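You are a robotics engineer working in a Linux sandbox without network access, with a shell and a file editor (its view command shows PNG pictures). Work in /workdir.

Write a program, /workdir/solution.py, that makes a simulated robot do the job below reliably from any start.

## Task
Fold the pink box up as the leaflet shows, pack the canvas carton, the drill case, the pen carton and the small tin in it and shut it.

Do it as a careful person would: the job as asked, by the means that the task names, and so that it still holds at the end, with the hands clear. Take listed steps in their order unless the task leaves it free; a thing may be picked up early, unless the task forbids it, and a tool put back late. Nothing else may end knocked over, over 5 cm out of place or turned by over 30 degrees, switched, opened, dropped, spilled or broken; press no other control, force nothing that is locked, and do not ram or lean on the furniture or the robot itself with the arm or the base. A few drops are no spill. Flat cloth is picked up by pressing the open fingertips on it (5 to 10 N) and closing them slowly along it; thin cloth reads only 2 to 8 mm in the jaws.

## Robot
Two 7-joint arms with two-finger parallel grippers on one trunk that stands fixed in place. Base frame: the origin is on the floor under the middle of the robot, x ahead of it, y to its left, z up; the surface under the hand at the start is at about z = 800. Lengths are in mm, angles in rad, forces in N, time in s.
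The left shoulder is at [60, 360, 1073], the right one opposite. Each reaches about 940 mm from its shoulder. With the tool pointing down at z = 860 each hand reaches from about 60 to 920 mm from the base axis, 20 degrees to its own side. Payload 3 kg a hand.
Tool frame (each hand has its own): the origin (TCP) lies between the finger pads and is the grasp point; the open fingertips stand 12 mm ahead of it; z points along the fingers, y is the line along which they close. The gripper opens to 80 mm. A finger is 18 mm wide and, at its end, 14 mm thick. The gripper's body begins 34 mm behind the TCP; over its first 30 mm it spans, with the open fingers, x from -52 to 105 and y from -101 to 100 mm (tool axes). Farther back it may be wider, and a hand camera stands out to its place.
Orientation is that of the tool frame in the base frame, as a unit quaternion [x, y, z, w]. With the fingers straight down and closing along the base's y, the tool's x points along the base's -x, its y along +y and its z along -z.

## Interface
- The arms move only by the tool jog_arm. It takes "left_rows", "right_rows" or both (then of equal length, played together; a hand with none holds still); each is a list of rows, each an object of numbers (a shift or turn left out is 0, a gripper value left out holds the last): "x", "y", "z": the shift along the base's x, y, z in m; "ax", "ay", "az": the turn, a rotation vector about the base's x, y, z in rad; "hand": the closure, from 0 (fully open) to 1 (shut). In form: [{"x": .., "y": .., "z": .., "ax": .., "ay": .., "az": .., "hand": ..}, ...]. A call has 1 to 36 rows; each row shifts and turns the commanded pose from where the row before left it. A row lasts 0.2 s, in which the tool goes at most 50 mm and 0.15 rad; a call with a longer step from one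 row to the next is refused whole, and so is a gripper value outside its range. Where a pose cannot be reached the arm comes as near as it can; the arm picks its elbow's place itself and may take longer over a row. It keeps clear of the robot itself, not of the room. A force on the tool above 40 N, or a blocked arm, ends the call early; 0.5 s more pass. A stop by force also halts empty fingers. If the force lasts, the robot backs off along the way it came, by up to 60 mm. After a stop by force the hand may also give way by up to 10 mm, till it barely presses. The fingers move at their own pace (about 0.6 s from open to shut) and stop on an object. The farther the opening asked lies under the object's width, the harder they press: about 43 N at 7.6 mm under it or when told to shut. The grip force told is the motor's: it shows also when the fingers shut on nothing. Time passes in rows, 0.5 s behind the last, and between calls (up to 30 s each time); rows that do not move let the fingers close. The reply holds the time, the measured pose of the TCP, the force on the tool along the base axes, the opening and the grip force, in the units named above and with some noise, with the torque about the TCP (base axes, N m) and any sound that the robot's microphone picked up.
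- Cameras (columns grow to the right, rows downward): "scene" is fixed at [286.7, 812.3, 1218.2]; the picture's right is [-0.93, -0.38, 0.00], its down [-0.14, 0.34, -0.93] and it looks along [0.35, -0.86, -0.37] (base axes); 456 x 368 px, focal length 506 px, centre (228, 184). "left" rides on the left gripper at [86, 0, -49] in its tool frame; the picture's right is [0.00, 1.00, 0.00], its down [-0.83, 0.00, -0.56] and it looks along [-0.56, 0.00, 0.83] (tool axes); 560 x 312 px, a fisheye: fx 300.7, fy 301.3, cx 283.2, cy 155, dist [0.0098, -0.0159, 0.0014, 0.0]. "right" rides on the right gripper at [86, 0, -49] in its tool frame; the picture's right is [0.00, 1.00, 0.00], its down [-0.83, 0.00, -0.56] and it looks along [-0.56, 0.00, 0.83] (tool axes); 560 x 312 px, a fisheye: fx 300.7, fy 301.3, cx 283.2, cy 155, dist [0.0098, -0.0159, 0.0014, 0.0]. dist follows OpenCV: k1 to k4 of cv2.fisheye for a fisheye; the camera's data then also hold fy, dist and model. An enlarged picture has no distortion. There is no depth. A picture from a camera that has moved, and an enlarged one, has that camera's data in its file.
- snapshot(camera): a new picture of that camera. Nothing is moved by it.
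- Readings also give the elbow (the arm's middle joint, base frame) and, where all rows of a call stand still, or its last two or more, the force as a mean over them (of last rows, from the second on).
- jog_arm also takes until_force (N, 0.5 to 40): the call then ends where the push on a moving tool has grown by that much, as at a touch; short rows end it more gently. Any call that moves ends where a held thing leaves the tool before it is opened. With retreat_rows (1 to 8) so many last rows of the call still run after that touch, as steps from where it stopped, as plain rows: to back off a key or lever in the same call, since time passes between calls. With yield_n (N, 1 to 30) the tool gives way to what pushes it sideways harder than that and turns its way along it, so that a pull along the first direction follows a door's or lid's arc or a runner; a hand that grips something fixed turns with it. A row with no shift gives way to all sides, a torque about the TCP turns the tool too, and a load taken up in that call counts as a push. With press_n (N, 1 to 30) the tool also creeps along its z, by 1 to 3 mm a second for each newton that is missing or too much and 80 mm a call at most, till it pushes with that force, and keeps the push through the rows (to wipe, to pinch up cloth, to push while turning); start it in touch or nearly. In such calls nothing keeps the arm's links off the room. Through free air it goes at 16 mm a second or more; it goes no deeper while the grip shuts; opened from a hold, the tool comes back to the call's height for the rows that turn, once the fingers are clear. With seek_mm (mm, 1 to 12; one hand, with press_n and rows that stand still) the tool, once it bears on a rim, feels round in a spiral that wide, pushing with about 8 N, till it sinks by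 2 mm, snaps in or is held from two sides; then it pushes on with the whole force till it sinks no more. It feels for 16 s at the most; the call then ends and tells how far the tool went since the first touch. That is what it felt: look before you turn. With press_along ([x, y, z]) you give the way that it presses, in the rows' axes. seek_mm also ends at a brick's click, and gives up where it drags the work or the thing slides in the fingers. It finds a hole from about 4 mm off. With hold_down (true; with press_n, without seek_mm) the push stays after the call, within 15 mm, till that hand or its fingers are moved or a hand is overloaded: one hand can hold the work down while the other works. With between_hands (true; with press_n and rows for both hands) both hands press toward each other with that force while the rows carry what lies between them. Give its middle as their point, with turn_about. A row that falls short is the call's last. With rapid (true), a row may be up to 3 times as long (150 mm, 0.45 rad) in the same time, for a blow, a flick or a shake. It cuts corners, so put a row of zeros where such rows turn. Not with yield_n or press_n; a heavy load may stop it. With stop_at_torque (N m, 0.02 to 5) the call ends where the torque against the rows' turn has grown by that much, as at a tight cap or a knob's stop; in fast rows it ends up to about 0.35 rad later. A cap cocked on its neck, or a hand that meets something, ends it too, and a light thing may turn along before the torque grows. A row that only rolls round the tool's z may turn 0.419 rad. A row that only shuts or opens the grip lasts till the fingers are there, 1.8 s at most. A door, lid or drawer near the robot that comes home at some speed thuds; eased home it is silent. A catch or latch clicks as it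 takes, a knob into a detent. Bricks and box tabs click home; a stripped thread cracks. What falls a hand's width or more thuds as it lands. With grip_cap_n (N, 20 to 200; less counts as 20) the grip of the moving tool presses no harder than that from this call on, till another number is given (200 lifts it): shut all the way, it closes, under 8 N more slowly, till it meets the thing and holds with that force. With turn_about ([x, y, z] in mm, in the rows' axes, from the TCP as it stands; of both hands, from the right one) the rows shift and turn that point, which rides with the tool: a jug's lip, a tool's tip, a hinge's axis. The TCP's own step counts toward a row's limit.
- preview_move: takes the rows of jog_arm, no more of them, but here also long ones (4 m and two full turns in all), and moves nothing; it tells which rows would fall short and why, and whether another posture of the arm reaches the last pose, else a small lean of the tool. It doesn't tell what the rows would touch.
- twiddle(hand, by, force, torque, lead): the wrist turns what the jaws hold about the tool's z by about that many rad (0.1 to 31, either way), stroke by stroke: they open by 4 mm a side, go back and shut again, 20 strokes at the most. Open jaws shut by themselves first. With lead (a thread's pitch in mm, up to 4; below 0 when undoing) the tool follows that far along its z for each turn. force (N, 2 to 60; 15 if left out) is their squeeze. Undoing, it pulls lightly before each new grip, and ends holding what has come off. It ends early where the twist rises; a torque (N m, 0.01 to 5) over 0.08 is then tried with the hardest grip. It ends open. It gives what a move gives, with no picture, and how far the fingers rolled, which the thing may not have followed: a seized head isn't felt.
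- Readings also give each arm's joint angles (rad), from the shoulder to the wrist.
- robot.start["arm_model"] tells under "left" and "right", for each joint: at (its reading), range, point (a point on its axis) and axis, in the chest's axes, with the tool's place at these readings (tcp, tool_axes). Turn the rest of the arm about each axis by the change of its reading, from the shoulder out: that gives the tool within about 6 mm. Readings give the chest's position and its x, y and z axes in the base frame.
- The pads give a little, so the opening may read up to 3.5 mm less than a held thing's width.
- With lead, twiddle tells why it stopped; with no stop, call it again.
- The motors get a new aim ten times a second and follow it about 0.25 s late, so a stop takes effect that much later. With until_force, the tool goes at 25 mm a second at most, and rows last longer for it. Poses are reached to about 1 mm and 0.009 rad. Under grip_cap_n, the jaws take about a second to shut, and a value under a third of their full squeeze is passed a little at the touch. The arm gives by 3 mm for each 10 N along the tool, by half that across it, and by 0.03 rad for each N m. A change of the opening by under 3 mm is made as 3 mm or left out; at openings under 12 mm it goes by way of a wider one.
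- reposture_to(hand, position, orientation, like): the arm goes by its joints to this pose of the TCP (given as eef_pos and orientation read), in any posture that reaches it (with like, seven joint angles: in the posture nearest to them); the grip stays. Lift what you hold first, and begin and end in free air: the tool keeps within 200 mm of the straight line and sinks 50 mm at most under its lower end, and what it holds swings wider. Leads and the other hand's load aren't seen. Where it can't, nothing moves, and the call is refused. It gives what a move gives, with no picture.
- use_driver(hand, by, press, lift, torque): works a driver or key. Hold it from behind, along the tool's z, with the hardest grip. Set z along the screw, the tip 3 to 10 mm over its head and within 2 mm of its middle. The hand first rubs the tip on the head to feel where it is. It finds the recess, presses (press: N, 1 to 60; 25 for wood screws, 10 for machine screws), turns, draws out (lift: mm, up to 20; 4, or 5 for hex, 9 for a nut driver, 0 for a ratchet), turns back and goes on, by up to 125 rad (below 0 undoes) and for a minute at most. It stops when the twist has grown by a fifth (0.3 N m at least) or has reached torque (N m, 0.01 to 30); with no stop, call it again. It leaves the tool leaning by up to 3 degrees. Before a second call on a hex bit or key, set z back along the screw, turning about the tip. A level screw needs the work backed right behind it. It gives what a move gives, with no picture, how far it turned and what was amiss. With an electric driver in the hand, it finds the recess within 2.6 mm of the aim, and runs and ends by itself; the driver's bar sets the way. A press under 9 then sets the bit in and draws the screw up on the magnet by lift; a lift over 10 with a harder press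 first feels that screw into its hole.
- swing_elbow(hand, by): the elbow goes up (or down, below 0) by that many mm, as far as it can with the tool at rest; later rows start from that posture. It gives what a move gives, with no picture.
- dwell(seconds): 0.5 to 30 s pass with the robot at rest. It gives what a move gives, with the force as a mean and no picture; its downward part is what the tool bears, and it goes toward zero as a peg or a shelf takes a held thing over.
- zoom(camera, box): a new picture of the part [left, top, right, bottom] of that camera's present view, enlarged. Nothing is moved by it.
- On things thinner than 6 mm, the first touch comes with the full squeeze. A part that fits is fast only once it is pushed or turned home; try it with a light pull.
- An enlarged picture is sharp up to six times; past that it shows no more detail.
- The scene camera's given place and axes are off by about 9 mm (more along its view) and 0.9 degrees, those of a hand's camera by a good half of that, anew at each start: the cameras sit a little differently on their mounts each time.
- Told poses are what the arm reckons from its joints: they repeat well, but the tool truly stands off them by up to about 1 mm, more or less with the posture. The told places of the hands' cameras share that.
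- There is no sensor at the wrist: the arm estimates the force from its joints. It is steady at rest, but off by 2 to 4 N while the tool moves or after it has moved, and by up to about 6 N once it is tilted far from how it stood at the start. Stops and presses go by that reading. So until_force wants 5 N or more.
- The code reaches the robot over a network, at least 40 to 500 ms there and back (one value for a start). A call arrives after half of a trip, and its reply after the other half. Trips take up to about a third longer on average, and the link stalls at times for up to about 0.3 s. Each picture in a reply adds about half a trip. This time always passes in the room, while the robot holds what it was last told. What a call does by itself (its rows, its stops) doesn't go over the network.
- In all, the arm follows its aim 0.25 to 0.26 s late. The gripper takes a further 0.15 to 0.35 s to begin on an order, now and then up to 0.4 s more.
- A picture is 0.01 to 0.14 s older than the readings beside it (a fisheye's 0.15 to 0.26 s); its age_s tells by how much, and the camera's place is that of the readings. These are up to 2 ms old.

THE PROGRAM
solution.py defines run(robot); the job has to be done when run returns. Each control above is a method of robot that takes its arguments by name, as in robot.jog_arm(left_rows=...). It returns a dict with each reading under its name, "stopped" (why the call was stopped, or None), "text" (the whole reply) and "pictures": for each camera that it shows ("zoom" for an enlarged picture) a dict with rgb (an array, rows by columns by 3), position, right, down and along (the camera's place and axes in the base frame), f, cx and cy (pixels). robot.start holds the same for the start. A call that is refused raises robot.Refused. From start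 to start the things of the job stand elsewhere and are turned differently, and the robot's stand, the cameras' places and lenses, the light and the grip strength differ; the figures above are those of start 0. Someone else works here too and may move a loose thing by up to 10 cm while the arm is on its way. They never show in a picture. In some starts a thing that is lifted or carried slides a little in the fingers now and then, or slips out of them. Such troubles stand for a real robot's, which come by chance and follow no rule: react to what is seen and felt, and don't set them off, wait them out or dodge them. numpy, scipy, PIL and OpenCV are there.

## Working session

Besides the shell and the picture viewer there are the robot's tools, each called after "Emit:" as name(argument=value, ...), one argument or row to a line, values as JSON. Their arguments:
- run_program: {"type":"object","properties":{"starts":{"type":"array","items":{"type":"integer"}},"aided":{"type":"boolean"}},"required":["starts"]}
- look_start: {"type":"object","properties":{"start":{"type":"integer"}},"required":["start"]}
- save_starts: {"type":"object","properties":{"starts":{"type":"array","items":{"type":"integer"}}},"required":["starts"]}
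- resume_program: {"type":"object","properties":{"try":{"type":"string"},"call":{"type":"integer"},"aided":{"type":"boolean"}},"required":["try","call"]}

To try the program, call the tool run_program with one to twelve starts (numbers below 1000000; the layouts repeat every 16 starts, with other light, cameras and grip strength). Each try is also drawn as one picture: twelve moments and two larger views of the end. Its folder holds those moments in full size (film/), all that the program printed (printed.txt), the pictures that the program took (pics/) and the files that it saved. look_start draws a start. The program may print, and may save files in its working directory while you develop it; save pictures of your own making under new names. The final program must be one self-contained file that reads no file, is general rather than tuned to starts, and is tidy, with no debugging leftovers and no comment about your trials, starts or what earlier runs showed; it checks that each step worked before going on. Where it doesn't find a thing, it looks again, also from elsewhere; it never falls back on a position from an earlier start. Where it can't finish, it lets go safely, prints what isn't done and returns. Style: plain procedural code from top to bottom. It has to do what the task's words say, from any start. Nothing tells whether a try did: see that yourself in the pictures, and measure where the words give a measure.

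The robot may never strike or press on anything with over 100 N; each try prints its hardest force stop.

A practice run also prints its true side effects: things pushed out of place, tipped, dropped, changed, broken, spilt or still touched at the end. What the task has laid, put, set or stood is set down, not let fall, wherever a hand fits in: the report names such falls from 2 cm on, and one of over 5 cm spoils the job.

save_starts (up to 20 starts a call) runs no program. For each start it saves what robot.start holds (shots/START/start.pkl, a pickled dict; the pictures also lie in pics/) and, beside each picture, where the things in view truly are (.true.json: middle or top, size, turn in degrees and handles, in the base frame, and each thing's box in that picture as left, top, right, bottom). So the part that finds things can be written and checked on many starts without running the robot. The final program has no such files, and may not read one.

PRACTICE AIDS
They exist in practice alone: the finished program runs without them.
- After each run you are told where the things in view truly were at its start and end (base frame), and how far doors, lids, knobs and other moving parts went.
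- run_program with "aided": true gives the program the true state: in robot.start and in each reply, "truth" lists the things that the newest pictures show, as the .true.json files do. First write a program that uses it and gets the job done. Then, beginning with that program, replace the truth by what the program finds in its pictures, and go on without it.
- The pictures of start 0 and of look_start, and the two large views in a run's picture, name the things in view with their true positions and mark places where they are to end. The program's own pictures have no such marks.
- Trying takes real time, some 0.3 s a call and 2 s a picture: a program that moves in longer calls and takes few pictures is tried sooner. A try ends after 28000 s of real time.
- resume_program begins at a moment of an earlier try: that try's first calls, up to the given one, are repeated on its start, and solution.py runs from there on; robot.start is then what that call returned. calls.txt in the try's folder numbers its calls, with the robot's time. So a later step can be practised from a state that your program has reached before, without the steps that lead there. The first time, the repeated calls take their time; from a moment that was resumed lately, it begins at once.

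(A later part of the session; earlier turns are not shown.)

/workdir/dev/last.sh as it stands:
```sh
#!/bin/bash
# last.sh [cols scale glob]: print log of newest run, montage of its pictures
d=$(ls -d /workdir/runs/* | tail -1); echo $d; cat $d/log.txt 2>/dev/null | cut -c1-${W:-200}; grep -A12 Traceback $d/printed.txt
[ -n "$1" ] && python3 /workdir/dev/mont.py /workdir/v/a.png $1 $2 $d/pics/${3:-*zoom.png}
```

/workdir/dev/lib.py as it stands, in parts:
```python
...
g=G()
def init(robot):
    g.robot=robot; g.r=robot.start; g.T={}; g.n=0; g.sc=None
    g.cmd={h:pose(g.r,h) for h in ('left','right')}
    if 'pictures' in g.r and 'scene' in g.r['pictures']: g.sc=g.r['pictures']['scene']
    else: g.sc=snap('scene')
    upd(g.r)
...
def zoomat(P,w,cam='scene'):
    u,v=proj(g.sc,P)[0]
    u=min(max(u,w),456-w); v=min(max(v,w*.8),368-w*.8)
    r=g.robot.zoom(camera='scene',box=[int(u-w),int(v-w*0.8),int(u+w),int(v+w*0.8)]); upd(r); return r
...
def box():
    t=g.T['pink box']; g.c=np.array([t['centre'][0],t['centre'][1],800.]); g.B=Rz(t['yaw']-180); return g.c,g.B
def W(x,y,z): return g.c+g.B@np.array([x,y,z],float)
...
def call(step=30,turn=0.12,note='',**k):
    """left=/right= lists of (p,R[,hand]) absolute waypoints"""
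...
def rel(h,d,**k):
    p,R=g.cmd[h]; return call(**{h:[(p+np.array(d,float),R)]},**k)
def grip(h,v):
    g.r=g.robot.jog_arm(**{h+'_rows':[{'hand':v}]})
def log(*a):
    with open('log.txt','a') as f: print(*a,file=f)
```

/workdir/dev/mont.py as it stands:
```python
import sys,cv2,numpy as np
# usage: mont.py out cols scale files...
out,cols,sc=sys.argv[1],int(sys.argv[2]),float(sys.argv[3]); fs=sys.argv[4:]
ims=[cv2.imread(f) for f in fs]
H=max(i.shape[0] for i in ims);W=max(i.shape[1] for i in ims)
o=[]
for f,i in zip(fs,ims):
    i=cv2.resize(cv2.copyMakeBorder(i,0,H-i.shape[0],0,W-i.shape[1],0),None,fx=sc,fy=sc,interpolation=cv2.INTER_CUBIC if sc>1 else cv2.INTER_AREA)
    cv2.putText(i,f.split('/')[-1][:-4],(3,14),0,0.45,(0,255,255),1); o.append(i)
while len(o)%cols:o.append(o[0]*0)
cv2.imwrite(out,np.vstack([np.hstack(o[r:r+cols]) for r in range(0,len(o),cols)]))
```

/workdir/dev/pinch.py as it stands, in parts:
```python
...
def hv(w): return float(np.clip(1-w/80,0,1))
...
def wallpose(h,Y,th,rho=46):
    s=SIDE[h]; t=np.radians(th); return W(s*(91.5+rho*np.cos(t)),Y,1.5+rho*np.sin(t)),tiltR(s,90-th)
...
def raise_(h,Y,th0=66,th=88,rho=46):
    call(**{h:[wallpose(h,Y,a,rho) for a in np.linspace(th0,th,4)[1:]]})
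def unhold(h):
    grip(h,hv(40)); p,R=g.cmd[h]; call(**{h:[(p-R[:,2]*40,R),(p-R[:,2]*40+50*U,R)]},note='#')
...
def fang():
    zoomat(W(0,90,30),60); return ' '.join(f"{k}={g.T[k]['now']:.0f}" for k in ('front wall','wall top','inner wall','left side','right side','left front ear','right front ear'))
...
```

Emit:
resume_program(
  try="021_start13",
  call=86,
  aided=true,
)

```text
start 13: the program ran to its end; ended at 181 s after 39 calls; force stops 0; side effects: none; picture: runs/022_start13/film.png
truly, at the start (base frame, mm): pink box middle [660.0, -290.0, 801.0], turned -174.0 degrees; canvas carton middle [636.0, 262.0, 810.0], turned 89.0 degrees; pink box inside top [660.0, -291.0, 803.0], turned -174.0 degrees; drill case middle [639.0, -19.0, 810.0], turned -80.0 degrees; pen carton middle [564.0, 200.0, 809.0], turned 103.0 degrees; small tin middle [653.0, 150.0, 809.0], turned 172.0 degrees; pink box right side middle [542.0, -302.0, 801.0], turned to 0.0 degrees (shut 90.0, open 0.0); pink box front wall middle [648.0, -177.0, 801.0], turned to -0.0 degrees (shut 90.0, open 0.0); pink box back wall middle [672.0, -402.0, 801.0], turned to -0.0 degrees (shut 90.0, open 0.0); pink box right front ear middle [531.0, -190.0, 801.0], turned to -0.0 degrees (shut 90.0, open 0.0); pink box right back ear middle [554.0, -414.0, 801.0], turned to 0.0 degrees (shut 90.0, open 0.0); pink box wall top middle [645.0, -147.0, 801.0], turned to -0.0 degrees (shut 90.0, open 0.0); pink box left side middle [777.0, -277.0, 801.0], turned to 0.0 degrees (shut 90.0, open 0.0); pink box inner wall middle [642.0, -118.0, 801.0], turned to -0.0 degrees (shut 90.0, open 0.0); pink box left front ear middle [765.0, -165.0, 801.0], turned to -0.0 degrees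 (shut 90.0, open 0.0); pink box left back ear middle [789.0, -389.0, 801.0], turned to 0.0 degrees (shut 90.0, open 0.0)
truly, at the end (base frame, mm): pink box middle [542.0, -264.0, 802.0], turned -90.0 degrees; canvas carton middle [636.0, 262.0, 810.0], turned 89.0 degrees; pink box inside top [544.0, -264.0, 803.0], turned -90.0 degrees; drill case middle [639.0, -19.0, 810.0], turned -80.0 degrees; pen carton middle [564.0, 200.0, 809.0], turned 103.0 degrees; small tin middle [653.0, 150.0, 809.0], turned 172.0 degrees; pink box inner wall middle [431.0, -263.0, 874.0], turned to 7.2 degrees (shut 90.0, open 0.0); pink box wall top middle [422.0, -263.0, 846.0], turned to 50.4 degrees (shut 90.0, open 0.0); pink box left front ear middle [459.0, -188.0, 837.0], turned to 89.9 degrees (shut 90.0, open 0.0); pink box right side middle [541.0, -366.0, 826.0], turned to 66.7 degrees (shut 90.0, open 0.0); pink box front wall middle [438.0, -263.0, 822.0], turned to 50.8 degrees (shut 90.0, open 0.0); pink box right front ear middle [458.0, -338.0, 837.0], turned to 90.3 degrees (shut 90.0, open 0.0); pink box right back ear middle [624.0, -339.0, 838.0], turned to 91.1 degrees (shut 90.0, open 0.0); pink box left side middle [542.0, -162.0, 826.0], turned to 66.7 degrees (shut 90.0, open 0.0); pink box left back ear middle [625.0, -189.0, 838.0], turned to 90.4 degrees (shut 90.0, open 0.0); pink box back wall middle [655.0, -264.0, 802.0], turned to -0.2 degrees (shut 90.0, open 0.0)
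truly, parts that move: pink box right side turns from 90 (shut) to 0 (open) degrees: 0 at the start, 0 to 89.7 on the way, 66.7 at the end; pink box front wall turns from 90 (shut) to 0 (open) degrees: -0 at the start, -0.4 to 91.5 on the way, 50.8 at the end; pink box back wall turns from 90 (shut) to 0 (open) degrees: -0 at the start, -2.9 to -0 on the way, -0.2 at the end; pink box right front ear turns from 90 (shut) to 0 (open) degrees: -0 at the start, -0 to 171.9 on the way, 90.3 at the end; pink box right back ear turns from 90 (shut) to 0 (open) degrees: 0 at the start, 0 to 172 on the way, 91.1 at the end; pink box wall top turns from 90 (shut) to 0 (open) degrees: -0 at the start, -0 to 88.5 on the way, 50.4 at the end; pink box left side turns from 90 (shut) to 0 (open) degrees: 0 at the start, 0 to 92 on the way, 66.7 at the end; pink box inner wall turns from 90 (shut) to 0 (open) degrees: -0 at the start, -0 to 19.8 on the way, 7.2 at the end
```

```bash
cd /workdir && W=190 dev/last.sh 4 0.7 | grep -v '^#'; tail -1 $(ls -d runs/* | tail -1)/calls.txt
```

```text
/workdir/runs/022_start13
hold right 2.8
 l [93.1 10.1 48.6] err [-0.1 -0.   1.1] 0.1 F [-1.5  4.9  1.8] w 2.2
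 r [-92.5  -0.8  47.5] err [0.8 0.6 0. ] 0.2 F [1.1 1.9 1.3] w 2.8
front wall=-0 wall top=-0 inner wall=-0 left side=67 right side=88 left front ear=90 right front ear=91
 l [ 34.5 267.2 -24.4] err [-38.9  -1.2  25. ] 0.3 F [ 0.4 -1.   0.9] w 64.2 left hand out of reach, approached as far as the arm can: row 20 (row 20: the arm would meet the robot's body;
front wall=-0 wall top=-0 inner wall=-0 left side=67 right side=88 left front ear=90 right front ear=91
 l [ 35.  191.9  44. ] err [-0.9 -0.1 -0.3] 0.4 F [-2.6 -2.4 -0.2] w 64.0
front wall=39 wall top=9 inner wall=8 left side=67 right side=87 left front ear=90 right front ear=90
 l [ 35.4 133.1  82.2] err [-0.7  0.4  0.5] 0.3 F [-2.4 -0.5  0. ] w 64.1
front wall=85 wall top=6 inner wall=5 left side=67 right side=87 left front ear=90 right front ear=90
 l [ 34.9 105.8  68.1] err [ 0.1 -0.1  3.3] 0.6 F [-0.9 -0.6  7.4] w 64.6
front wall=90 wall top=36 inner wall=13 left side=67 right side=87 left front ear=104 right front ear=92
 l [34.5 87.3 60.8] err [-3.3 -0.5  2.3] 0.5 F [-9.   2.6  6.9] w 63.6
front wall=91 wall top=58 inner wall=12 left side=70 right side=87 left front ear=120 right front ear=116
 l [33.9 75.3 62.3] err [-3.3 -1.1  3.5] 0.5 F [-7.3  1.1  8. ] w 46.1
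185 front wall=91 wall top=64 inner wall=11 left side=72 right side=87 left front ear=125 right front ear=116
 l [33.3 74.2 56. ] err [-1.2 -1.7  9.9] 1.2 F [-5.6  3.6 18.3] w 43.7
205 front wall=92 wall top=75 inner wall=10 left side=80 right side=88 left front ear=138 right front ear=118
 l [32.  77.2 50.9] err [-1.6 -3.1 13.6] 1.4 F [-5.8  2.6 22.7] w 37.2
225 front wall=91 wall top=79 inner wall=8 left side=84 right side=88 left front ear=142 right front ear=116
 l [32.  77.5 48.7] err [ 1.3 -3.  15.7] 1.9 F [ 0.3 -1.4 25.2] w 26.0
245 front wall=89 wall top=84 inner wall=9 left side=89 right side=88 left front ear=145 right front ear=111
 l [31.8 79.  49.1] err [ 1.9 -3.2 17.3] 2.5 F [ 0.6 -1.4 25.3] w 17.5
258 front wall=82 wall top=86 inner wall=13 left side=89 right side=88 left front ear=140 right front ear=103
 l [31.4 82.4 49.1] err [ 0.9 -3.5 16.8] 3.8 F [-4.2  3.8 27.2] w 8.9
front wall=73 wall top=87 inner wall=19 left side=87 right side=89 left front ear=130 right front ear=91
front wall=70 wall top=87 inner wall=20 left side=86 right side=89 left front ear=126 right front ear=88 0.0 []
front wall=78 wall top=88 inner wall=16 left side=92 right side=90 left front ear=138 right front ear=98
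 l [ 35.8  83.5 132.4] err [-0.3  0.8  0.1] 0.5 F [-0.2  1.3 -1.1] w 50.3
front wall=51 wall top=50 inner wall=7 left side=67 right side=67 left front ear=90 right front ear=90
125 180.6 s zoom
```

```bash
cd /workdir
cat >> dev/pinch.py <<'E'
def AB(A,d,w,pitch,nrm=None):
    """left hand: tip centre of finger A at box point A, finger B in direction d; nrm: touch a plane with this normal"""
    y=np.array(d,float); y/=np.linalg.norm(y); z=Rx(-pitch)@np.array([0,0,-1.]); z-=y*(z@y); z/=np.linalg.norm(z)
    R=np.c_[np.cross(y,z),y,z]; A=np.array(A,float)
    if nrm is not None: A=A+nrm*(8.6*abs(R[:,0]@nrm)+6.45*abs(y@nrm))
    return W(*(A+y*(w/2+6.45)-z*12.3)),g.B@R,hv(w)
def chain(f,b,r):
    """point on the outer face, r from the top hinge; front wall at f, fold b"""
    e=lambda a:np.array([0,np.cos(np.radians(a)),np.sin(np.radians(a))])
    b1=min(b*0.85,90) if b<110 else 90
    P=np.array([0,86.5,1.5])+53.2*e(f)+6.6*e(f+b1)+(r-6.6)*e(f+b); n=e(f+b-90)
    return P+1.5*n,n
def over(f,b,r,XA,XB,zB,pitch,dY=-20):
    P,n=chain(f,b,r); P[0]=XA
    d=np.array([XB-XA,dY,min(0,zB-(P+8*n)[2])]); w=min(80,np.linalg.norm(d)-6.45)
    return AB(P,d,w,pitch,n)
E
cat > solution.py <<'E'
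import sys; sys.path.insert(0,'/workdir/dev')
from pinch import *
def run(robot):
    init(robot); zoomat(np.array([530,-270,800.]),60); box()
    F=Rz(180)
    wp=lambda th,rho=40:(lambda p,R:(p,R@F))(*wallpose('right',-45,th,rho))
    p,R=g.cmd['right']; call(right=[(p+20*U,Rz(90)@DOWN,hv(50)),(p+20*U,Rz(179)@DOWN)],turn=.15)
    p,R=wp(62); call(right=[(p-R[:,2]*45+50*U,R),(p-R[:,2]*45,R),(p,R)],step=35,turn=.15); grip('right',1)
    raise_('left',10,70); unhold('left')
    call(right=[wp(a) for a in (70,80,90)]); rel('right',(0,0,-7))
    log(fang()); box()
    d0=(58,-20,-52)
    call(left=[AB((70,200,150),d0,80,20),AB((57,222,20),d0,80,25),AB((57,215,-25),d0,80,25),AB((57,196,-25),d0,80,25)],step=35,turn=.15); log(fang())
    arc=lambda a,r=100:(57,86.5+r*np.cos(np.radians(a)),1.5+r*np.sin(np.radians(a)))
    call(left=[AB(arc(a,r),d0,80,25) for a,r in ((5,101),(20,98),(35,95),(50,92),(65,90))],step=15); log(fang())
    P,n=chain(88,5,36); P[0]=57
    call(left=[AB(P,d0,80,10,n)],step=15); log(fang())
    call(left=[over(90,15,36,34,93,37,10)],step=10); log(fang())
    for f,b,r,pt in ((90,45,40,5),(90,70,44,0),(88,82,40,0),(88,92,38,0),(89,110,38,0),(89,130,38,-5),(89,150,38,-8)):
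        call(left=[over(f,b,r,34,93,33,pt)],step=10); log(b,fang())
    P,n=chain(89,155,38); way=[]
    for k,a in enumerate((-20,0,25,50,70,90)):
        P[0]=34+k*3; way.append(AB(P,(np.cos(np.radians(a)),np.sin(np.radians(a)),0),80,0,n))
    call(left=way,turn=.15); log(fang())
    for w in (50,30,16): call(left=[AB((49,min(78.4,88-w,P[1]+(50-w)*.4)-6.45,20),(0,1,0),w,0)]); log(fang())
    call(left=[AB((49,78.4-6.45,20),(0,1,0),9.6,0)]); log(fang()); grip('left',1); log(fang(),g.r['left_gripper_width'],[l for l in g.r['text'].split('\n') if 'sound' in l or 'click' in l])
    grip('left',hv(50)); log(fang()); rel('left',(0,0,100)); unhold('right'); log(fang())
E
```

```text
(no output)
```

Emit:
resume_program(
  try="021_start13",
  call=86,
  aided=true,
)

```text
start 13: the program ran to its end; ended at 197 s after 51 calls; force stops 0; side effects: none; picture: runs/023_start13/film.png
truly, at the start (base frame, mm): pink box middle [660.0, -290.0, 801.0], turned -174.0 degrees; canvas carton middle [636.0, 262.0, 810.0], turned 89.0 degrees; pink box inside top [660.0, -291.0, 803.0], turned -174.0 degrees; drill case middle [639.0, -19.0, 810.0], turned -80.0 degrees; pen carton middle [564.0, 200.0, 809.0], turned 103.0 degrees; small tin middle [653.0, 150.0, 809.0], turned 172.0 degrees; pink box right side middle [542.0, -302.0, 801.0], turned to 0.0 degrees (shut 90.0, open 0.0); pink box front wall middle [648.0, -177.0, 801.0], turned to -0.0 degrees (shut 90.0, open 0.0); pink box back wall middle [672.0, -402.0, 801.0], turned to -0.0 degrees (shut 90.0, open 0.0); pink box right front ear middle [531.0, -190.0, 801.0], turned to -0.0 degrees (shut 90.0, open 0.0); pink box right back ear middle [554.0, -414.0, 801.0], turned to 0.0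 degrees (shut 90.0, open 0.0); pink box wall top middle [645.0, -147.0, 801.0], turned to -0.0 degrees (shut 90.0, open 0.0); pink box left side middle [777.0, -277.0, 801.0], turned to 0.0 degrees (shut 90.0, open 0.0); pink box inner wall middle [642.0, -118.0, 801.0], turned to -0.0 degrees (shut 90.0, open 0.0); pink box left front ear middle [765.0, -165.0, 801.0], turned to -0.0 degrees (shut 90.0, open 0.0); pink box left back ear middle [789.0, -389.0, 801.0], turned to 0.0 degrees (shut 90.0, open 0.0)
truly, at the end (base frame, mm): pink box middle [535.0, -264.0, 802.0], turned -89.0 degrees; pink box inside top [537.0, -264.0, 803.0], turned -89.0 degrees; drill case middle [639.0, -19.0, 810.0], turned -80.0 degrees; pink box inner wall middle [441.0, -266.0, 862.0], turned to 43.1 degrees (shut 90.0, open 0.0); pink box left front ear middle [448.0, -191.0, 837.0], turned to 85.3 degrees (shut 90.0, open 0.0); pink box right back ear middle [619.0, -337.0, 838.0], turned to 91.3 degrees (shut 90.0, open 0.0); pink box wall top middle [417.0, -266.0, 846.0], turned to 56.5 degrees (shut 90.0, open 0.0); pink box right side middle [537.0, -366.0, 826.0], turned to 66.7 degrees (shut 90.0, open 0.0); pink box front wall middle [432.0, -266.0, 822.0], turned to 51.8 degrees (shut 90.0, open 0.0); pink box left side middle [533.0, -162.0, 826.0], turned to 67.2 degrees (shut 90.0, open 0.0); pink box right front ear middle [453.0, -341.0, 837.0], turned to 89.5 degrees (shut 90.0, open 0.0); pink box back wall middle [648.0, -262.0, 802.0], turned to -0.2 degrees (shut 90.0, open 0.0); pink box left back ear middle [616.0, -188.0, 837.0], turned to 91.0 degrees (shut 90.0, open 0.0); pink box right lid wing middle [762.0, -367.0, 802.0], turned to 1.1 degrees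 (shut 90.0, open 0.0); pink box lid middle [756.0, -260.0, 802.0], turned to 0.0 degrees (shut 90.0, open 0.0); pink box left lid wing middle [758.0, -152.0, 802.0], turned to 0.5 degrees (shut 90.0, open 0.0)
truly, parts that move: pink box right side turns from 90 (shut) to 0 (open) degrees: 0 at the start, 0 to 91.2 on the way, 66.7 at the end; pink box front wall turns from 90 (shut) to 0 (open) degrees: -0 at the start, -0.4 to 90.6 on the way, 51.8 at the end; pink box back wall turns from 90 (shut) to 0 (open) degrees: -0 at the start, -0.4 to 0.1 on the way, -0.2 at the end; pink box right front ear turns from 90 (shut) to 0 (open) degrees: -0 at the start, -0 to 92.3 on the way, 89.5 at the end; pink box right back ear turns from 90 (shut) to 0 (open) degrees: 0 at the start, 0 to 91.4 on the way, 91.3 at the end; pink box wall top turns from 90 (shut) to 0 (open) degrees: -0 at the start, -0 to 99.1 on the way, 56.5 at the end; pink box left side turns from 90 (shut) to 0 (open) degrees: 0 at the start, 0 to 91.9 on the way, 67.2 at the end; pink box inner wall turns from 90 (shut) to 0 (open) degrees: -0 at the start, -0 to 78.4 on the way, 43.1 at the end
```

```bash
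cd /workdir && W=190 dev/last.sh 4 0.7 | grep -v '^#' | sed 's/front wall/fw/;s/wall top/wt/;s/inner wall/iw/;s/left side/ls/;s/right side/rs/;s/left front ear/le/;s/right front ear/re/'; tail -1 $(ls -d runs/* | tail -1)/calls.txt
```

```text
/workdir/runs/023_start13
 r [ -75.7 -114.5  141.8] err [-0.1  0.6 -0.1] 0.2 F [-0.6  0.4  3.8] w 49.9
 r [-110.1  -44.6   37.5] err [-0.4  0.2  0.7] 0.2 F [-0.6  1.5  2.2] w 49.9
 l [93.5 10.1 48.7] err [-0.1  0.4  1.2] 0.1 F [-2.   4.3  2.5] w 2.3
 r [-91.9 -45.   41.9] err [ 0.  -0.4  0.4] 0.3 F [-1.9  1.1  1.8] w 2.8
 r [-91.4 -45.4  41.8] err [0.4 0.1 7.3] 0.3 F [-3.5  0.4 18.4] w 2.8
fw=-0 wt=-0 iw=-0 ls=67 rs=90 le=90 re=91
 l [ 99.2 189.4 -47.6] err [-0.7  0.2 -0.4] 0.3 F [-3.8  2.2  1.2] w 80.0
fw=0 wt=-0 iw=-0 ls=67 rs=90 le=90 re=91
 l [ 99.4 116.9  61.6] err [0.4 0.4 0.7] 0.4 F [-2.1  2.8  1.4] w 80.0
fw=65 wt=7 iw=6 ls=67 rs=90 le=90 re=91
 l [98.9 87.5 70.3] err [-0.9  0.2 -0. ] 0.2 F [-0.3  2.5  1.7] w 80.0
fw=84 wt=5 iw=5 ls=67 rs=90 le=90 re=91
 l [76.7 78.4 72.7] err [-0.3  2.5  0.8] 0.4 F [-3.1  7.2  2.9] w 77.0
fw=90 wt=7 iw=6 ls=87 rs=91 le=91 re=91
 l [75.5 56.2 69.5] err [-1.7  1.4 -0. ] 0.4 F [-6.1  5.2  3.1] w 77.3
45 fw=91 wt=27 iw=13 ls=92 rs=91 le=91 re=92
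 l [73.8 34.7 65.7] err [0.6 0.9 2.4] 0.4 F [-2.3  5.8  5.7] w 71.5
70 fw=90 wt=53 iw=12 ls=92 rs=91 le=91 re=92
 l [73.6 36.9 60.9] err [0.6 1.3 2.4] 0.3 F [-0.7  4.8  5.8] w 67.1
82 fw=90 wt=64 iw=11 ls=90 rs=91 le=91 re=91
 l [72.7 36.1 56. ] err [1.6 1.1 2.2] 0.6 F [0.8 4.9 5.1] w 64.2
92 fw=90 wt=74 iw=11 ls=90 rs=91 le=90 re=91
 l [70.6 36.2 52.7] err [1.  0.6 2.6] 0.4 F [0.3 4.7 5. ] w 59.3
110 fw=90 wt=91 iw=10 ls=91 rs=91 le=90 re=91
 l [68.5 38.2 51.1] err [1.5 0.6 4. ] 0.5 F [1.1 3.2 6.9] w 56.6
130 fw=90 wt=99 iw=15 ls=91 rs=91 le=90 re=90
 l [66.4 41.7 50.8] err [2.1 0.4 5.8] 0.6 F [2.8 4.1 9.5] w 56.2
150 fw=90 wt=99 iw=29 ls=91 rs=91 le=90 re=90
 l [ 49.  104.9  45.4] err [2.1 0.1 3.3] 0.4 F [2.7 3.5 4.4] w 80.0
fw=90 wt=98 iw=41 ls=91 rs=90 le=90 re=90
 l [49.4 63.6 34.1] err [-0.7  0.4  1.8] 0.4 F [-4.6  4.2  2.8] w 48.6
fw=90 wt=96 iw=34 ls=90 rs=90 le=90 re=90
 l [49.7 73.3 33.5] err [-0.4  0.7  1.2] 0.1 F [ 0.4  0.8 -0.2] w 29.4 stopped in row 1 (left hand): the held thing left the tool; the commanded pose is now the measured one
fw=90 wt=98 iw=51 ls=90 rs=90 le=90 re=90
 l [48.5 79.5 33.6] err [ 0.5 -0.5  1.3] 1.1 F [0.2 2.9 3.5] w 20.0
fw=90 wt=90 iw=71 ls=89 rs=90 le=90 re=90
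 l [48.9 81.4 34. ] err [ 1.8 -0.   1.7] 1.4 F [4.  1.8 4.1] w 18.5
fw=89 wt=86 iw=77 ls=89 rs=90 le=90 re=90
fw=89 wt=86 iw=78 ls=89 rs=90 le=90 re=90 18.2 []
fw=88 wt=81 iw=64 ls=88 rs=90 le=89 re=90
 l [ 48.8  83.5 131.6] err [-0.3 -0.2 -0.7] 0.4 F [ 1.3  0.8 -1.5] w 49.9
fw=52 wt=56 iw=43 ls=67 rs=67 le=85 re=90
137 197.1 s zoom
```

```bash
cd /workdir; ls runs dev; cat solution.py
```

```text
dev:
__pycache__
geo.py
kin.py
last.sh
lay.py
lib.py
lib0.py
maps.py
mont.py
pinch.py

runs:
002_start9
003_start9
004_start13
005_start13
006_start13
007_start13
008_start13
009_start13
010_start13
011_start13
012_start13
013_start13
014_start13
015_start13
016_start13
017_start13
018_start13
019_start13
020_start13
021_start13
022_start13
023_start13
import sys; sys.path.insert(0,'/workdir/dev')
from pinch import *
def run(robot):
    init(robot); zoomat(np.array([530,-270,800.]),60); box()
    F=Rz(180)
    wp=lambda th,rho=40:(lambda p,R:(p,R@F))(*wallpose('right',-45,th,rho))
    p,R=g.cmd['right']; call(right=[(p+20*U,Rz(90)@DOWN,hv(50)),(p+20*U,Rz(179)@DOWN)],turn=.15)
    p,R=wp(62); call(right=[(p-R[:,2]*45+50*U,R),(p-R[:,2]*45,R),(p,R)],step=35,turn=.15); grip('right',1)
    raise_('left',10,70); unhold('left')
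    call(right=[wp(a) for a in (70,80,90)]); rel('right',(0,0,-7))
    log(fang()); box()
    d0=(58,-20,-52)
    call(left=[AB((70,200,150),d0,80,20),AB((57,222,20),d0,80,25),AB((57,215,-25),d0,80,25),AB((57,196,-25),d0,80,25)],step=35,turn=.15); log(fang())
    arc=lambda a,r=100:(57,86.5+r*np.cos(np.radians(a)),1.5+r*np.sin(np.radians(a)))
    call(left=[AB(arc(a,r),d0,80,25) for a,r in ((5,101),(20,98),(35,95),(50,92),(65,90))],step=15); log(fang())
    P,n=chain(88,5,36); P[0]=57
    call(left=[AB(P,d0,80,10,n)],step=15); log(fang())
    call(left=[over(90,15,36,34,93,37,10)],step=10); log(fang())
    for f,b,r,pt in ((90,45,40,5),(90,70,44,0),(88,82,40,0),(88,92,38,0),(89,110,38,0),(89,130,38,-5),(89,150,38,-8)):
        call(left=[over(f,b,r,34,93,33,pt)],step=10); log(b,fang())
    P,n=chain(89,155,38); way=[]
    for k,a in enumerate((-20,0,25,50,70,90)):
        P[0]=34+k*3; way.append(AB(P,(np.cos(np.radians(a)),np.sin(np.radians(a)),0),80,0,n))
    call(left=way,turn=.15); log(fang())
    for w in (50,30,16): call(left=[AB((49,min(78.4,88-w,P[1]+(50-w)*.4)-6.45,20),(0,1,0),w,0)]); log(fang())
    call(left=[AB((49,78.4-6.45,20),(0,1,0),9.6,0)]); log(fang()); grip('left',1); log(fang(),g.r['left_gripper_width'],[l for l in g.r['text'].split('\n') if 'sound' in l or 'click' in l])
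    grip('left',hv(50)); log(fang()); rel('left',(0,0,100)); unhold('right'); log(fang())
```

```bash
cd /workdir; cat dev/lib0.py dev/lib.py dev/pinch.py dev/last.sh
```

```text
import numpy as np, pickle
from scipy.spatial.transform import Rotation as Rot
DOWN=np.diag([-1.,1,-1])
def Rz(a): return Rot.from_rotvec([0,0,np.radians(a)]).as_matrix()
def Ry(a): return Rot.from_rotvec([0,np.radians(a),0]).as_matrix()
def Rx(a): return Rot.from_rotvec([np.radians(a),0,0]).as_matrix()
def pose(r,h): return np.array(r[h+'_eef_pos'],float), Rot.from_quat(r[h+'_orientation']).as_matrix()
def rows(p0,R0,p1,R1,step=30,turn=0.12,hand=None):
    rv=Rot.from_matrix(R1@R0.T).as_rotvec(); d=np.array(p1)-p0
    n=int(max(1,np.ceil(np.linalg.norm(d)/step),np.ceil(np.linalg.norm(rv)/turn)))
    out=[]
    for i in range(n):
        r=dict(zip(['x','y','z','ax','ay','az'],map(float,list(d/n/1000)+list(rv/n))))
        if hand is not None: r['hand']=hand
        out.append(r)
    return out
def proj(pic,P):
    d=np.atleast_2d(P)-pic['position']
    x,y,z=d@pic['right'],d@pic['down'],d@pic['along']
    if pic.get('model')=='fisheye':
        r=np.hypot(x,y);t=np.arctan2(r,z);k=pic['dist']
        td=t*(1+k[0]*t**2+k[1]*t**4+k[2]*t**6+k[3]*t**8); s=td/np.maximum(r,1e-9)
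        return np.c_[pic['cx']+pic['f']*x*s,pic['cy']+pic['fy']*y*s]
    return np.c_[pic['cx']+pic['f']*x/z,pic['cy']+pic['f']*y/z]
import numpy as np, pickle, time, cv2
from lib0 import *
np.set_printoptions(precision=1,suppress=True,linewidth=200)
class G: pass
g=G()
def init(robot):
    g.robot=robot; g.r=robot.start; g.T={}; g.n=0; g.sc=None
    g.cmd={h:pose(g.r,h) for h in ('left','right')}
    if 'pictures' in g.r and 'scene' in g.r['pictures']: g.sc=g.r['pictures']['scene']
    else: g.sc=snap('scene')
    upd(g.r)
def upd(r):
    for t in r.get('truth',[]) or []: g.T[t['name'].replace('pink box ','')]=t
def snap(c):
    r=g.robot.snapshot(camera=c); upd(r); return r['pictures'][c]
def zoomat(P,w,cam='scene'):
    u,v=proj(g.sc,P)[0]
    u=min(max(u,w),456-w); v=min(max(v,w*.8),368-w*.8)
    r=g.robot.zoom(camera='scene',box=[int(u-w),int(v-w*0.8),int(u+w),int(v+w*0.8)]); upd(r); return r
def angles(r=None):
    ts=(r['truth'] if r else g.T.values())
    return ' '.join('%s=%.0f'%(''.join(w[0] for w in t['name'].replace('pink box ','').replace('back wall','B W').replace('lid flap','F L A P').split()),t['now']) for t in ts if 'now' in t)
def box():
    t=g.T['pink box']; g.c=np.array([t['centre'][0],t['centre'][1],800.]); g.B=Rz(t['yaw']-180); return g.c,g.B
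def W(x,y,z): return g.c+g.B@np.array([x,y,z],float)
def L(p): return g.B.T@(np.array(p)-g.c)
def call(step=30,turn=0.12,note='',**k):
    """left=/right= lists of (p,R[,hand]) absolute waypoints"""
    ways={h:k.pop(h) for h in ('left','right') if h in k}
    R={}
    for h,w in ways.items():
        p0,R0=g.cmd[h]; R[h]=[]
        for q in w:
            R[h]+=rows(p0,R0,q[0],q[1],step,turn,q[2] if len(q)>2 else None); p0,R0=np.array(q[0],float),q[1]
        g.cmd[h]=(p0,R0)
    n=max(len(v) for v in R.values())
    for h in R: R[h]+=[{}]*(n-len(R[h]))
    for i in range(0,n,36):
        g.r=g.robot.jog_arm(**{h+'_rows':v[i:i+36] for h,v in R.items()},**k); upd(g.r)
        if g.r['stopped']: break
    s=note
    for h in ways:
        p,Rm=pose(g.r,h); e=p-g.cmd[h][0]; ea=np.degrees(Rot.from_matrix(Rm@g.cmd[h][1].T).magnitude())
        s+=f" {h[0]} {L(p) if hasattr(g,'c') else p} err {e} {ea:.1f} F {np.array(g.r[h+'_wrist_force'])} w {g.r[h+'_gripper_width']}"
    if g.r['stopped'] or 'short' in g.r['text']:
        for h in g.cmd: g.cmd[h]=pose(g.r,h)
    extra=[l for l in g.r['text'].split('\n') if not l.startswith(('time_s','left_','right_','chest','left joints','right joints'))]
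    log(s,*[e[:110] for e in extra])
    return g.r
def rel(h,d,**k):
    p,R=g.cmd[h]; return call(**{h:[(p+np.array(d,float),R)]},**k)
def grip(h,v):
    g.r=g.robot.jog_arm(**{h+'_rows':[{'hand':v}]})
def log(*a):
    with open('log.txt','a') as f: print(*a,file=f)
from lib import *
FL={'left side':((91.5,0),(1,0),53.25),'right side':((-91.5,0),(-1,0),53.25),'left lid wing':((86.7,-237),(1,0),44),'right lid wing':((-86.7,-237),(-1,0),44),'lid flap':((0,-303),(0,-1),44)}
def look(name,w=55):
    H,n,Lf=FL[name]
    r=zoomat(W(H[0]+n[0]*20,H[1]+n[1]*20,20),w)
    if not any(t['name'].endswith(name) for t in r['truth']): r=zoomat(W(H[0]+n[0]*20,H[1]+n[1]*20,20),20)
    return g.T[name]['now'] if any(t['name'].endswith(name) for t in r['truth']) else None
def frame(name):
    H,n,Lf=FL[name]; return W(H[0],H[1],0),g.B@np.array([n[0],n[1],0.]),Lf
def PA(H,n,a,phi,w,dz):
    """outer corner of finger A at a inside the hinge, dz over the card, hand rolled by phi"""
    Z=np.array([0,0,1.]);t=np.radians(phi)
    m=n*np.cos(t)+Z*np.sin(t); z=n*np.sin(t)-Z*np.cos(t)
    y=-m if (n[0]-n[1])>0 else m
    R=np.c_[np.cross(y,z),y,z]
    return (H-n*a+Z*(3+dz)+m*(w/2+12.9)-z*12.3,R,float(np.clip(1-w/80,0,1)))
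U=np.array([0,0,1.])
def state():
    c0,B0=g.c.copy(),g.B.copy(); zoomat(W(0,0,0),30); box()
    return (g.c-c0)[:2], round(np.degrees(np.arctan2((g.B@B0.T)[1,0],(g.B@B0.T)[0,0])),1)
def yaw(): return np.degrees(np.arctan2(g.B[1,0],g.B[0,0]))
def hv(w): return float(np.clip(1-w/80,0,1))
def twist(P,Q,d,dyaw,press=10,step=15,flip=0):
    P=np.array(P,float);Q=np.array(Q,float); m=(P+Q)/2; w=min(80,np.linalg.norm(Q-P)-13)
    a=(np.degrees(np.arctan2(*(Q-P)[::-1]))-90+yaw()+dyaw/2+90)%180-90-dyaw/2+flip
    R=Rz(a)@DOWN; p=W(m[0],m[1],15.3)
    call(right=[(p+40*U,R,hv(w)),(p+3*U,R)],note='#',step=45,turn=.15); call(right=[(p-press*U,R)],step=6,note='#')
    q=p-press*U+np.array([d[0],d[1],0.])
    call(right=[(q,Rz(dyaw)@R)],step=step,turn=.08)
    call(right=[(q+(press+30)*U,Rz(dyaw)@R)],step=15,note='#')
    s=state(); log('@',P,Q,d,dyaw,press,step,'->',*s,'junction err',(W(m[0],m[1],0)-q)[:2])
def place(c,yw,Pb=(-85,-113.5),tol=(5,2),press=10,via=None):
    """drag the flat blank to centre c / yaw yw by the junction"""
    for it in range(9):
        dy=(yw-yaw()+180)%360-180; d=np.array(c)-g.c[:2]
        if np.linalg.norm(d)<tol[0] and abs(dy)<tol[1]: return
        tgt=np.array([c[0],c[1],0])+Rz(yw)@np.array([Pb[0],Pb[1],0.])
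        if via is not None and abs(dy)>35: tgt[:2]=via
        d=(tgt-W(Pb[0],Pb[1],0))[:2]*1.15; d*=min(1,80/np.linalg.norm(d))
        twist((Pb[0],Pb[1]+46.5),(Pb[0],Pb[1]-46.5),d,np.clip(dy*1.2,-25,25),press)
def HP(H,n,th,r,off=0,sgn=1):
    t=np.radians(th); u=n*np.cos(t)+U*np.sin(t); v=-n*np.sin(t)+U*np.cos(t)
    return H+r*u+off*v, np.c_[np.cross(sgn*v,-u),sgn*v,-u]
def clampfold(h,Hb,nb,Lf,thh=30,d=15,top=128,name=None):
    H=W(Hb[0],Hb[1],1.5); n=g.B@np.array([nb[0],nb[1],0.])
    sgn=1 if HP(H,n,90,0)[1][:,0]@np.array([-1,0.3,0])>0 else -1
    _,R=HP(H,n,thh,0,0,sgn); u=-R[:,2]; v=sgn*R[:,1]; t=np.radians(thh)
    w0=d*np.tan(t)+3/np.cos(t)
    p=H+Lf*n-1.5*U+v*w0/2-u*(d-12.3)
    call(**{h:[(p+40*n+90*U,R,hv(50)),(p+35*n+10*U,R),(p,R)]},step=35,turn=.15)
    grip(h,hv(w0+2))
    r=Lf-d+12.3
    call(**{h:[(HP(H,n,thh,r,0,sgn)[0],R)]},step=10); grip(h,1); log('@ clamp',look(name),g.r[h+'_gripper_width'],g.T['pink box']['centre'])
    call(**{h:[HP(H,n,a,r,0,sgn) for a in np.linspace(thh,top,14)[1:]]},turn=.15); log('@ top',look(name),g.T['pink box']['centre'],g.T['pink box']['tilt'])
    call(**{h:[HP(H,n,a,r,0,sgn) for a in np.linspace(top,75,8)[1:]]},turn=.15)
    grip(h,hv(30)); p,R=g.cmd[h]
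    call(**{h:[(p-R[:,2]*40,R),(p+90*U,HP(H,n,90,r,0,sgn)[1])]}); log('@ rest',look(name),*state())
SIDE={'left':1,'right':-1}
def RB(): return g.B@Rz(-90)   # hand frame that is natural in pose F
def tiltR(s,deg):  # lean the hand outward on side s
    return g.B@Ry(s*deg)@Rz(-90)@DOWN
def wallpose(h,Y,th,rho=46):
    s=SIDE[h]; t=np.radians(th); return W(s*(91.5+rho*np.cos(t)),Y,1.5+rho*np.sin(t)),tiltR(s,90-th)
def hold(h,Y,th=66,rho=46):
    p,R=wallpose(h,Y,th,rho)
    call(**{h:[(p-R[:,2]*40+50*U,R,hv(50)),(p-R[:,2]*40,R),(p,R)]},step=35,turn=.15,note='#'); grip(h,1); log('hold',h,g.r[h+'_gripper_width'])
def raise_(h,Y,th0=66,th=88,rho=46):
    call(**{h:[wallpose(h,Y,a,rho) for a in np.linspace(th0,th,4)[1:]]})
def unhold(h):
    grip(h,hv(40)); p,R=g.cmd[h]; call(**{h:[(p-R[:,2]*40,R),(p-R[:,2]*40+50*U,R)]},note='#')
def ear(h,e,z=42,Xh=106,top=178):
    s=SIDE[h]; R=tiltR(s,10)
    def P(a,off=14,r=42):
        t=np.radians(a); return W(s*(Xh-r*np.sin(t)+off*np.cos(t)),e*(83.3+r*np.cos(t)+off*np.sin(t)),z)
    call(**{h:[(P(0,32)+80*U,R,1),(P(0,32),R)]},step=35,turn=.15,note='#')
    call(**{h:[(P(a),R) for a in np.linspace(0,top,13)]})
    nm=f"{h} {'front' if e>0 else 'back'} ear"; zoomat(W(s*80,e*83,30),40); log('@ top',nm,g.T[nm]['now'],angles())
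    call(**{h:[(P(a),R) for a in np.linspace(top,60,5)]+[(P(60)+80*U,R)]},note='#')
    zoomat(W(s*80,e*83,30),40); log('@ rest',nm,g.T[nm]['now'],angles(),*state())

def FP(Y,Z,tilt,w,corner,X=35):
    """far finger's corner (0 inner, 1 outer) at box (X,Y,Z); tips point toward the back by tilt"""
    R=g.B@Rx(-tilt)@Rz(180)@DOWN
    return W(X,Y,Z)-R[:,1]*(w/2+12.9*corner)-R[:,2]*12.3,R,hv(w)
def fang():
    zoomat(W(0,90,30),60); return ' '.join(f"{k}={g.T[k]['now']:.0f}" for k in ('front wall','wall top','inner wall','left side','right side','left front ear','right front ear'))
def inner(th,r):
    b=np.radians((th-90)/2); t=np.radians(th)
    return 86.5-6.6*np.sin(b)+r*np.cos(t)+1.5*np.sin(t),54.7+6.6*np.cos(b)+r*np.sin(t)-1.5*np.cos(t)
def AB(A,d,w,pitch,nrm=None):
    """left hand: tip centre of finger A at box point A, finger B in direction d; nrm: touch a plane with this normal"""
    y=np.array(d,float); y/=np.linalg.norm(y); z=Rx(-pitch)@np.array([0,0,-1.]); z-=y*(z@y); z/=np.linalg.norm(z)
    R=np.c_[np.cross(y,z),y,z]; A=np.array(A,float)
    if nrm is not None: A=A+nrm*(8.6*abs(R[:,0]@nrm)+6.45*abs(y@nrm))
    return W(*(A+y*(w/2+6.45)-z*12.3)),g.B@R,hv(w)
def chain(f,b,r):
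    """point on the outer face, r from the top hinge; front wall at f, fold b"""
    e=lambda a:np.array([0,np.cos(np.radians(a)),np.sin(np.radians(a))])
    b1=min(b*0.85,90) if b<110 else 90
    P=np.array([0,86.5,1.5])+53.2*e(f)+6.6*e(f+b1)+(r-6.6)*e(f+b); n=e(f+b-90)
    return P+1.5*n,n
def over(f,b,r,XA,XB,zB,pitch,dY=-20):
    P,n=chain(f,b,r); P[0]=XA
    d=np.array([XB-XA,dY,min(0,zB-(P+8*n)[2])]); w=min(80,np.linalg.norm(d)-6.45)
    return AB(P,d,w,pitch,n)
#!/bin/bash
# last.sh [cols scale glob]: print log of newest run, montage of its pictures
d=$(ls -d /workdir/runs/* | tail -1); echo $d; cat $d/log.txt 2>/dev/null | cut -c1-${W:-200}; grep -A12 Traceback $d/printed.txt
[ -n "$1" ] && python3 /workdir/dev/mont.py /workdir/v/a.png $1 $2 $d/pics/${3:-*zoom.png}
```

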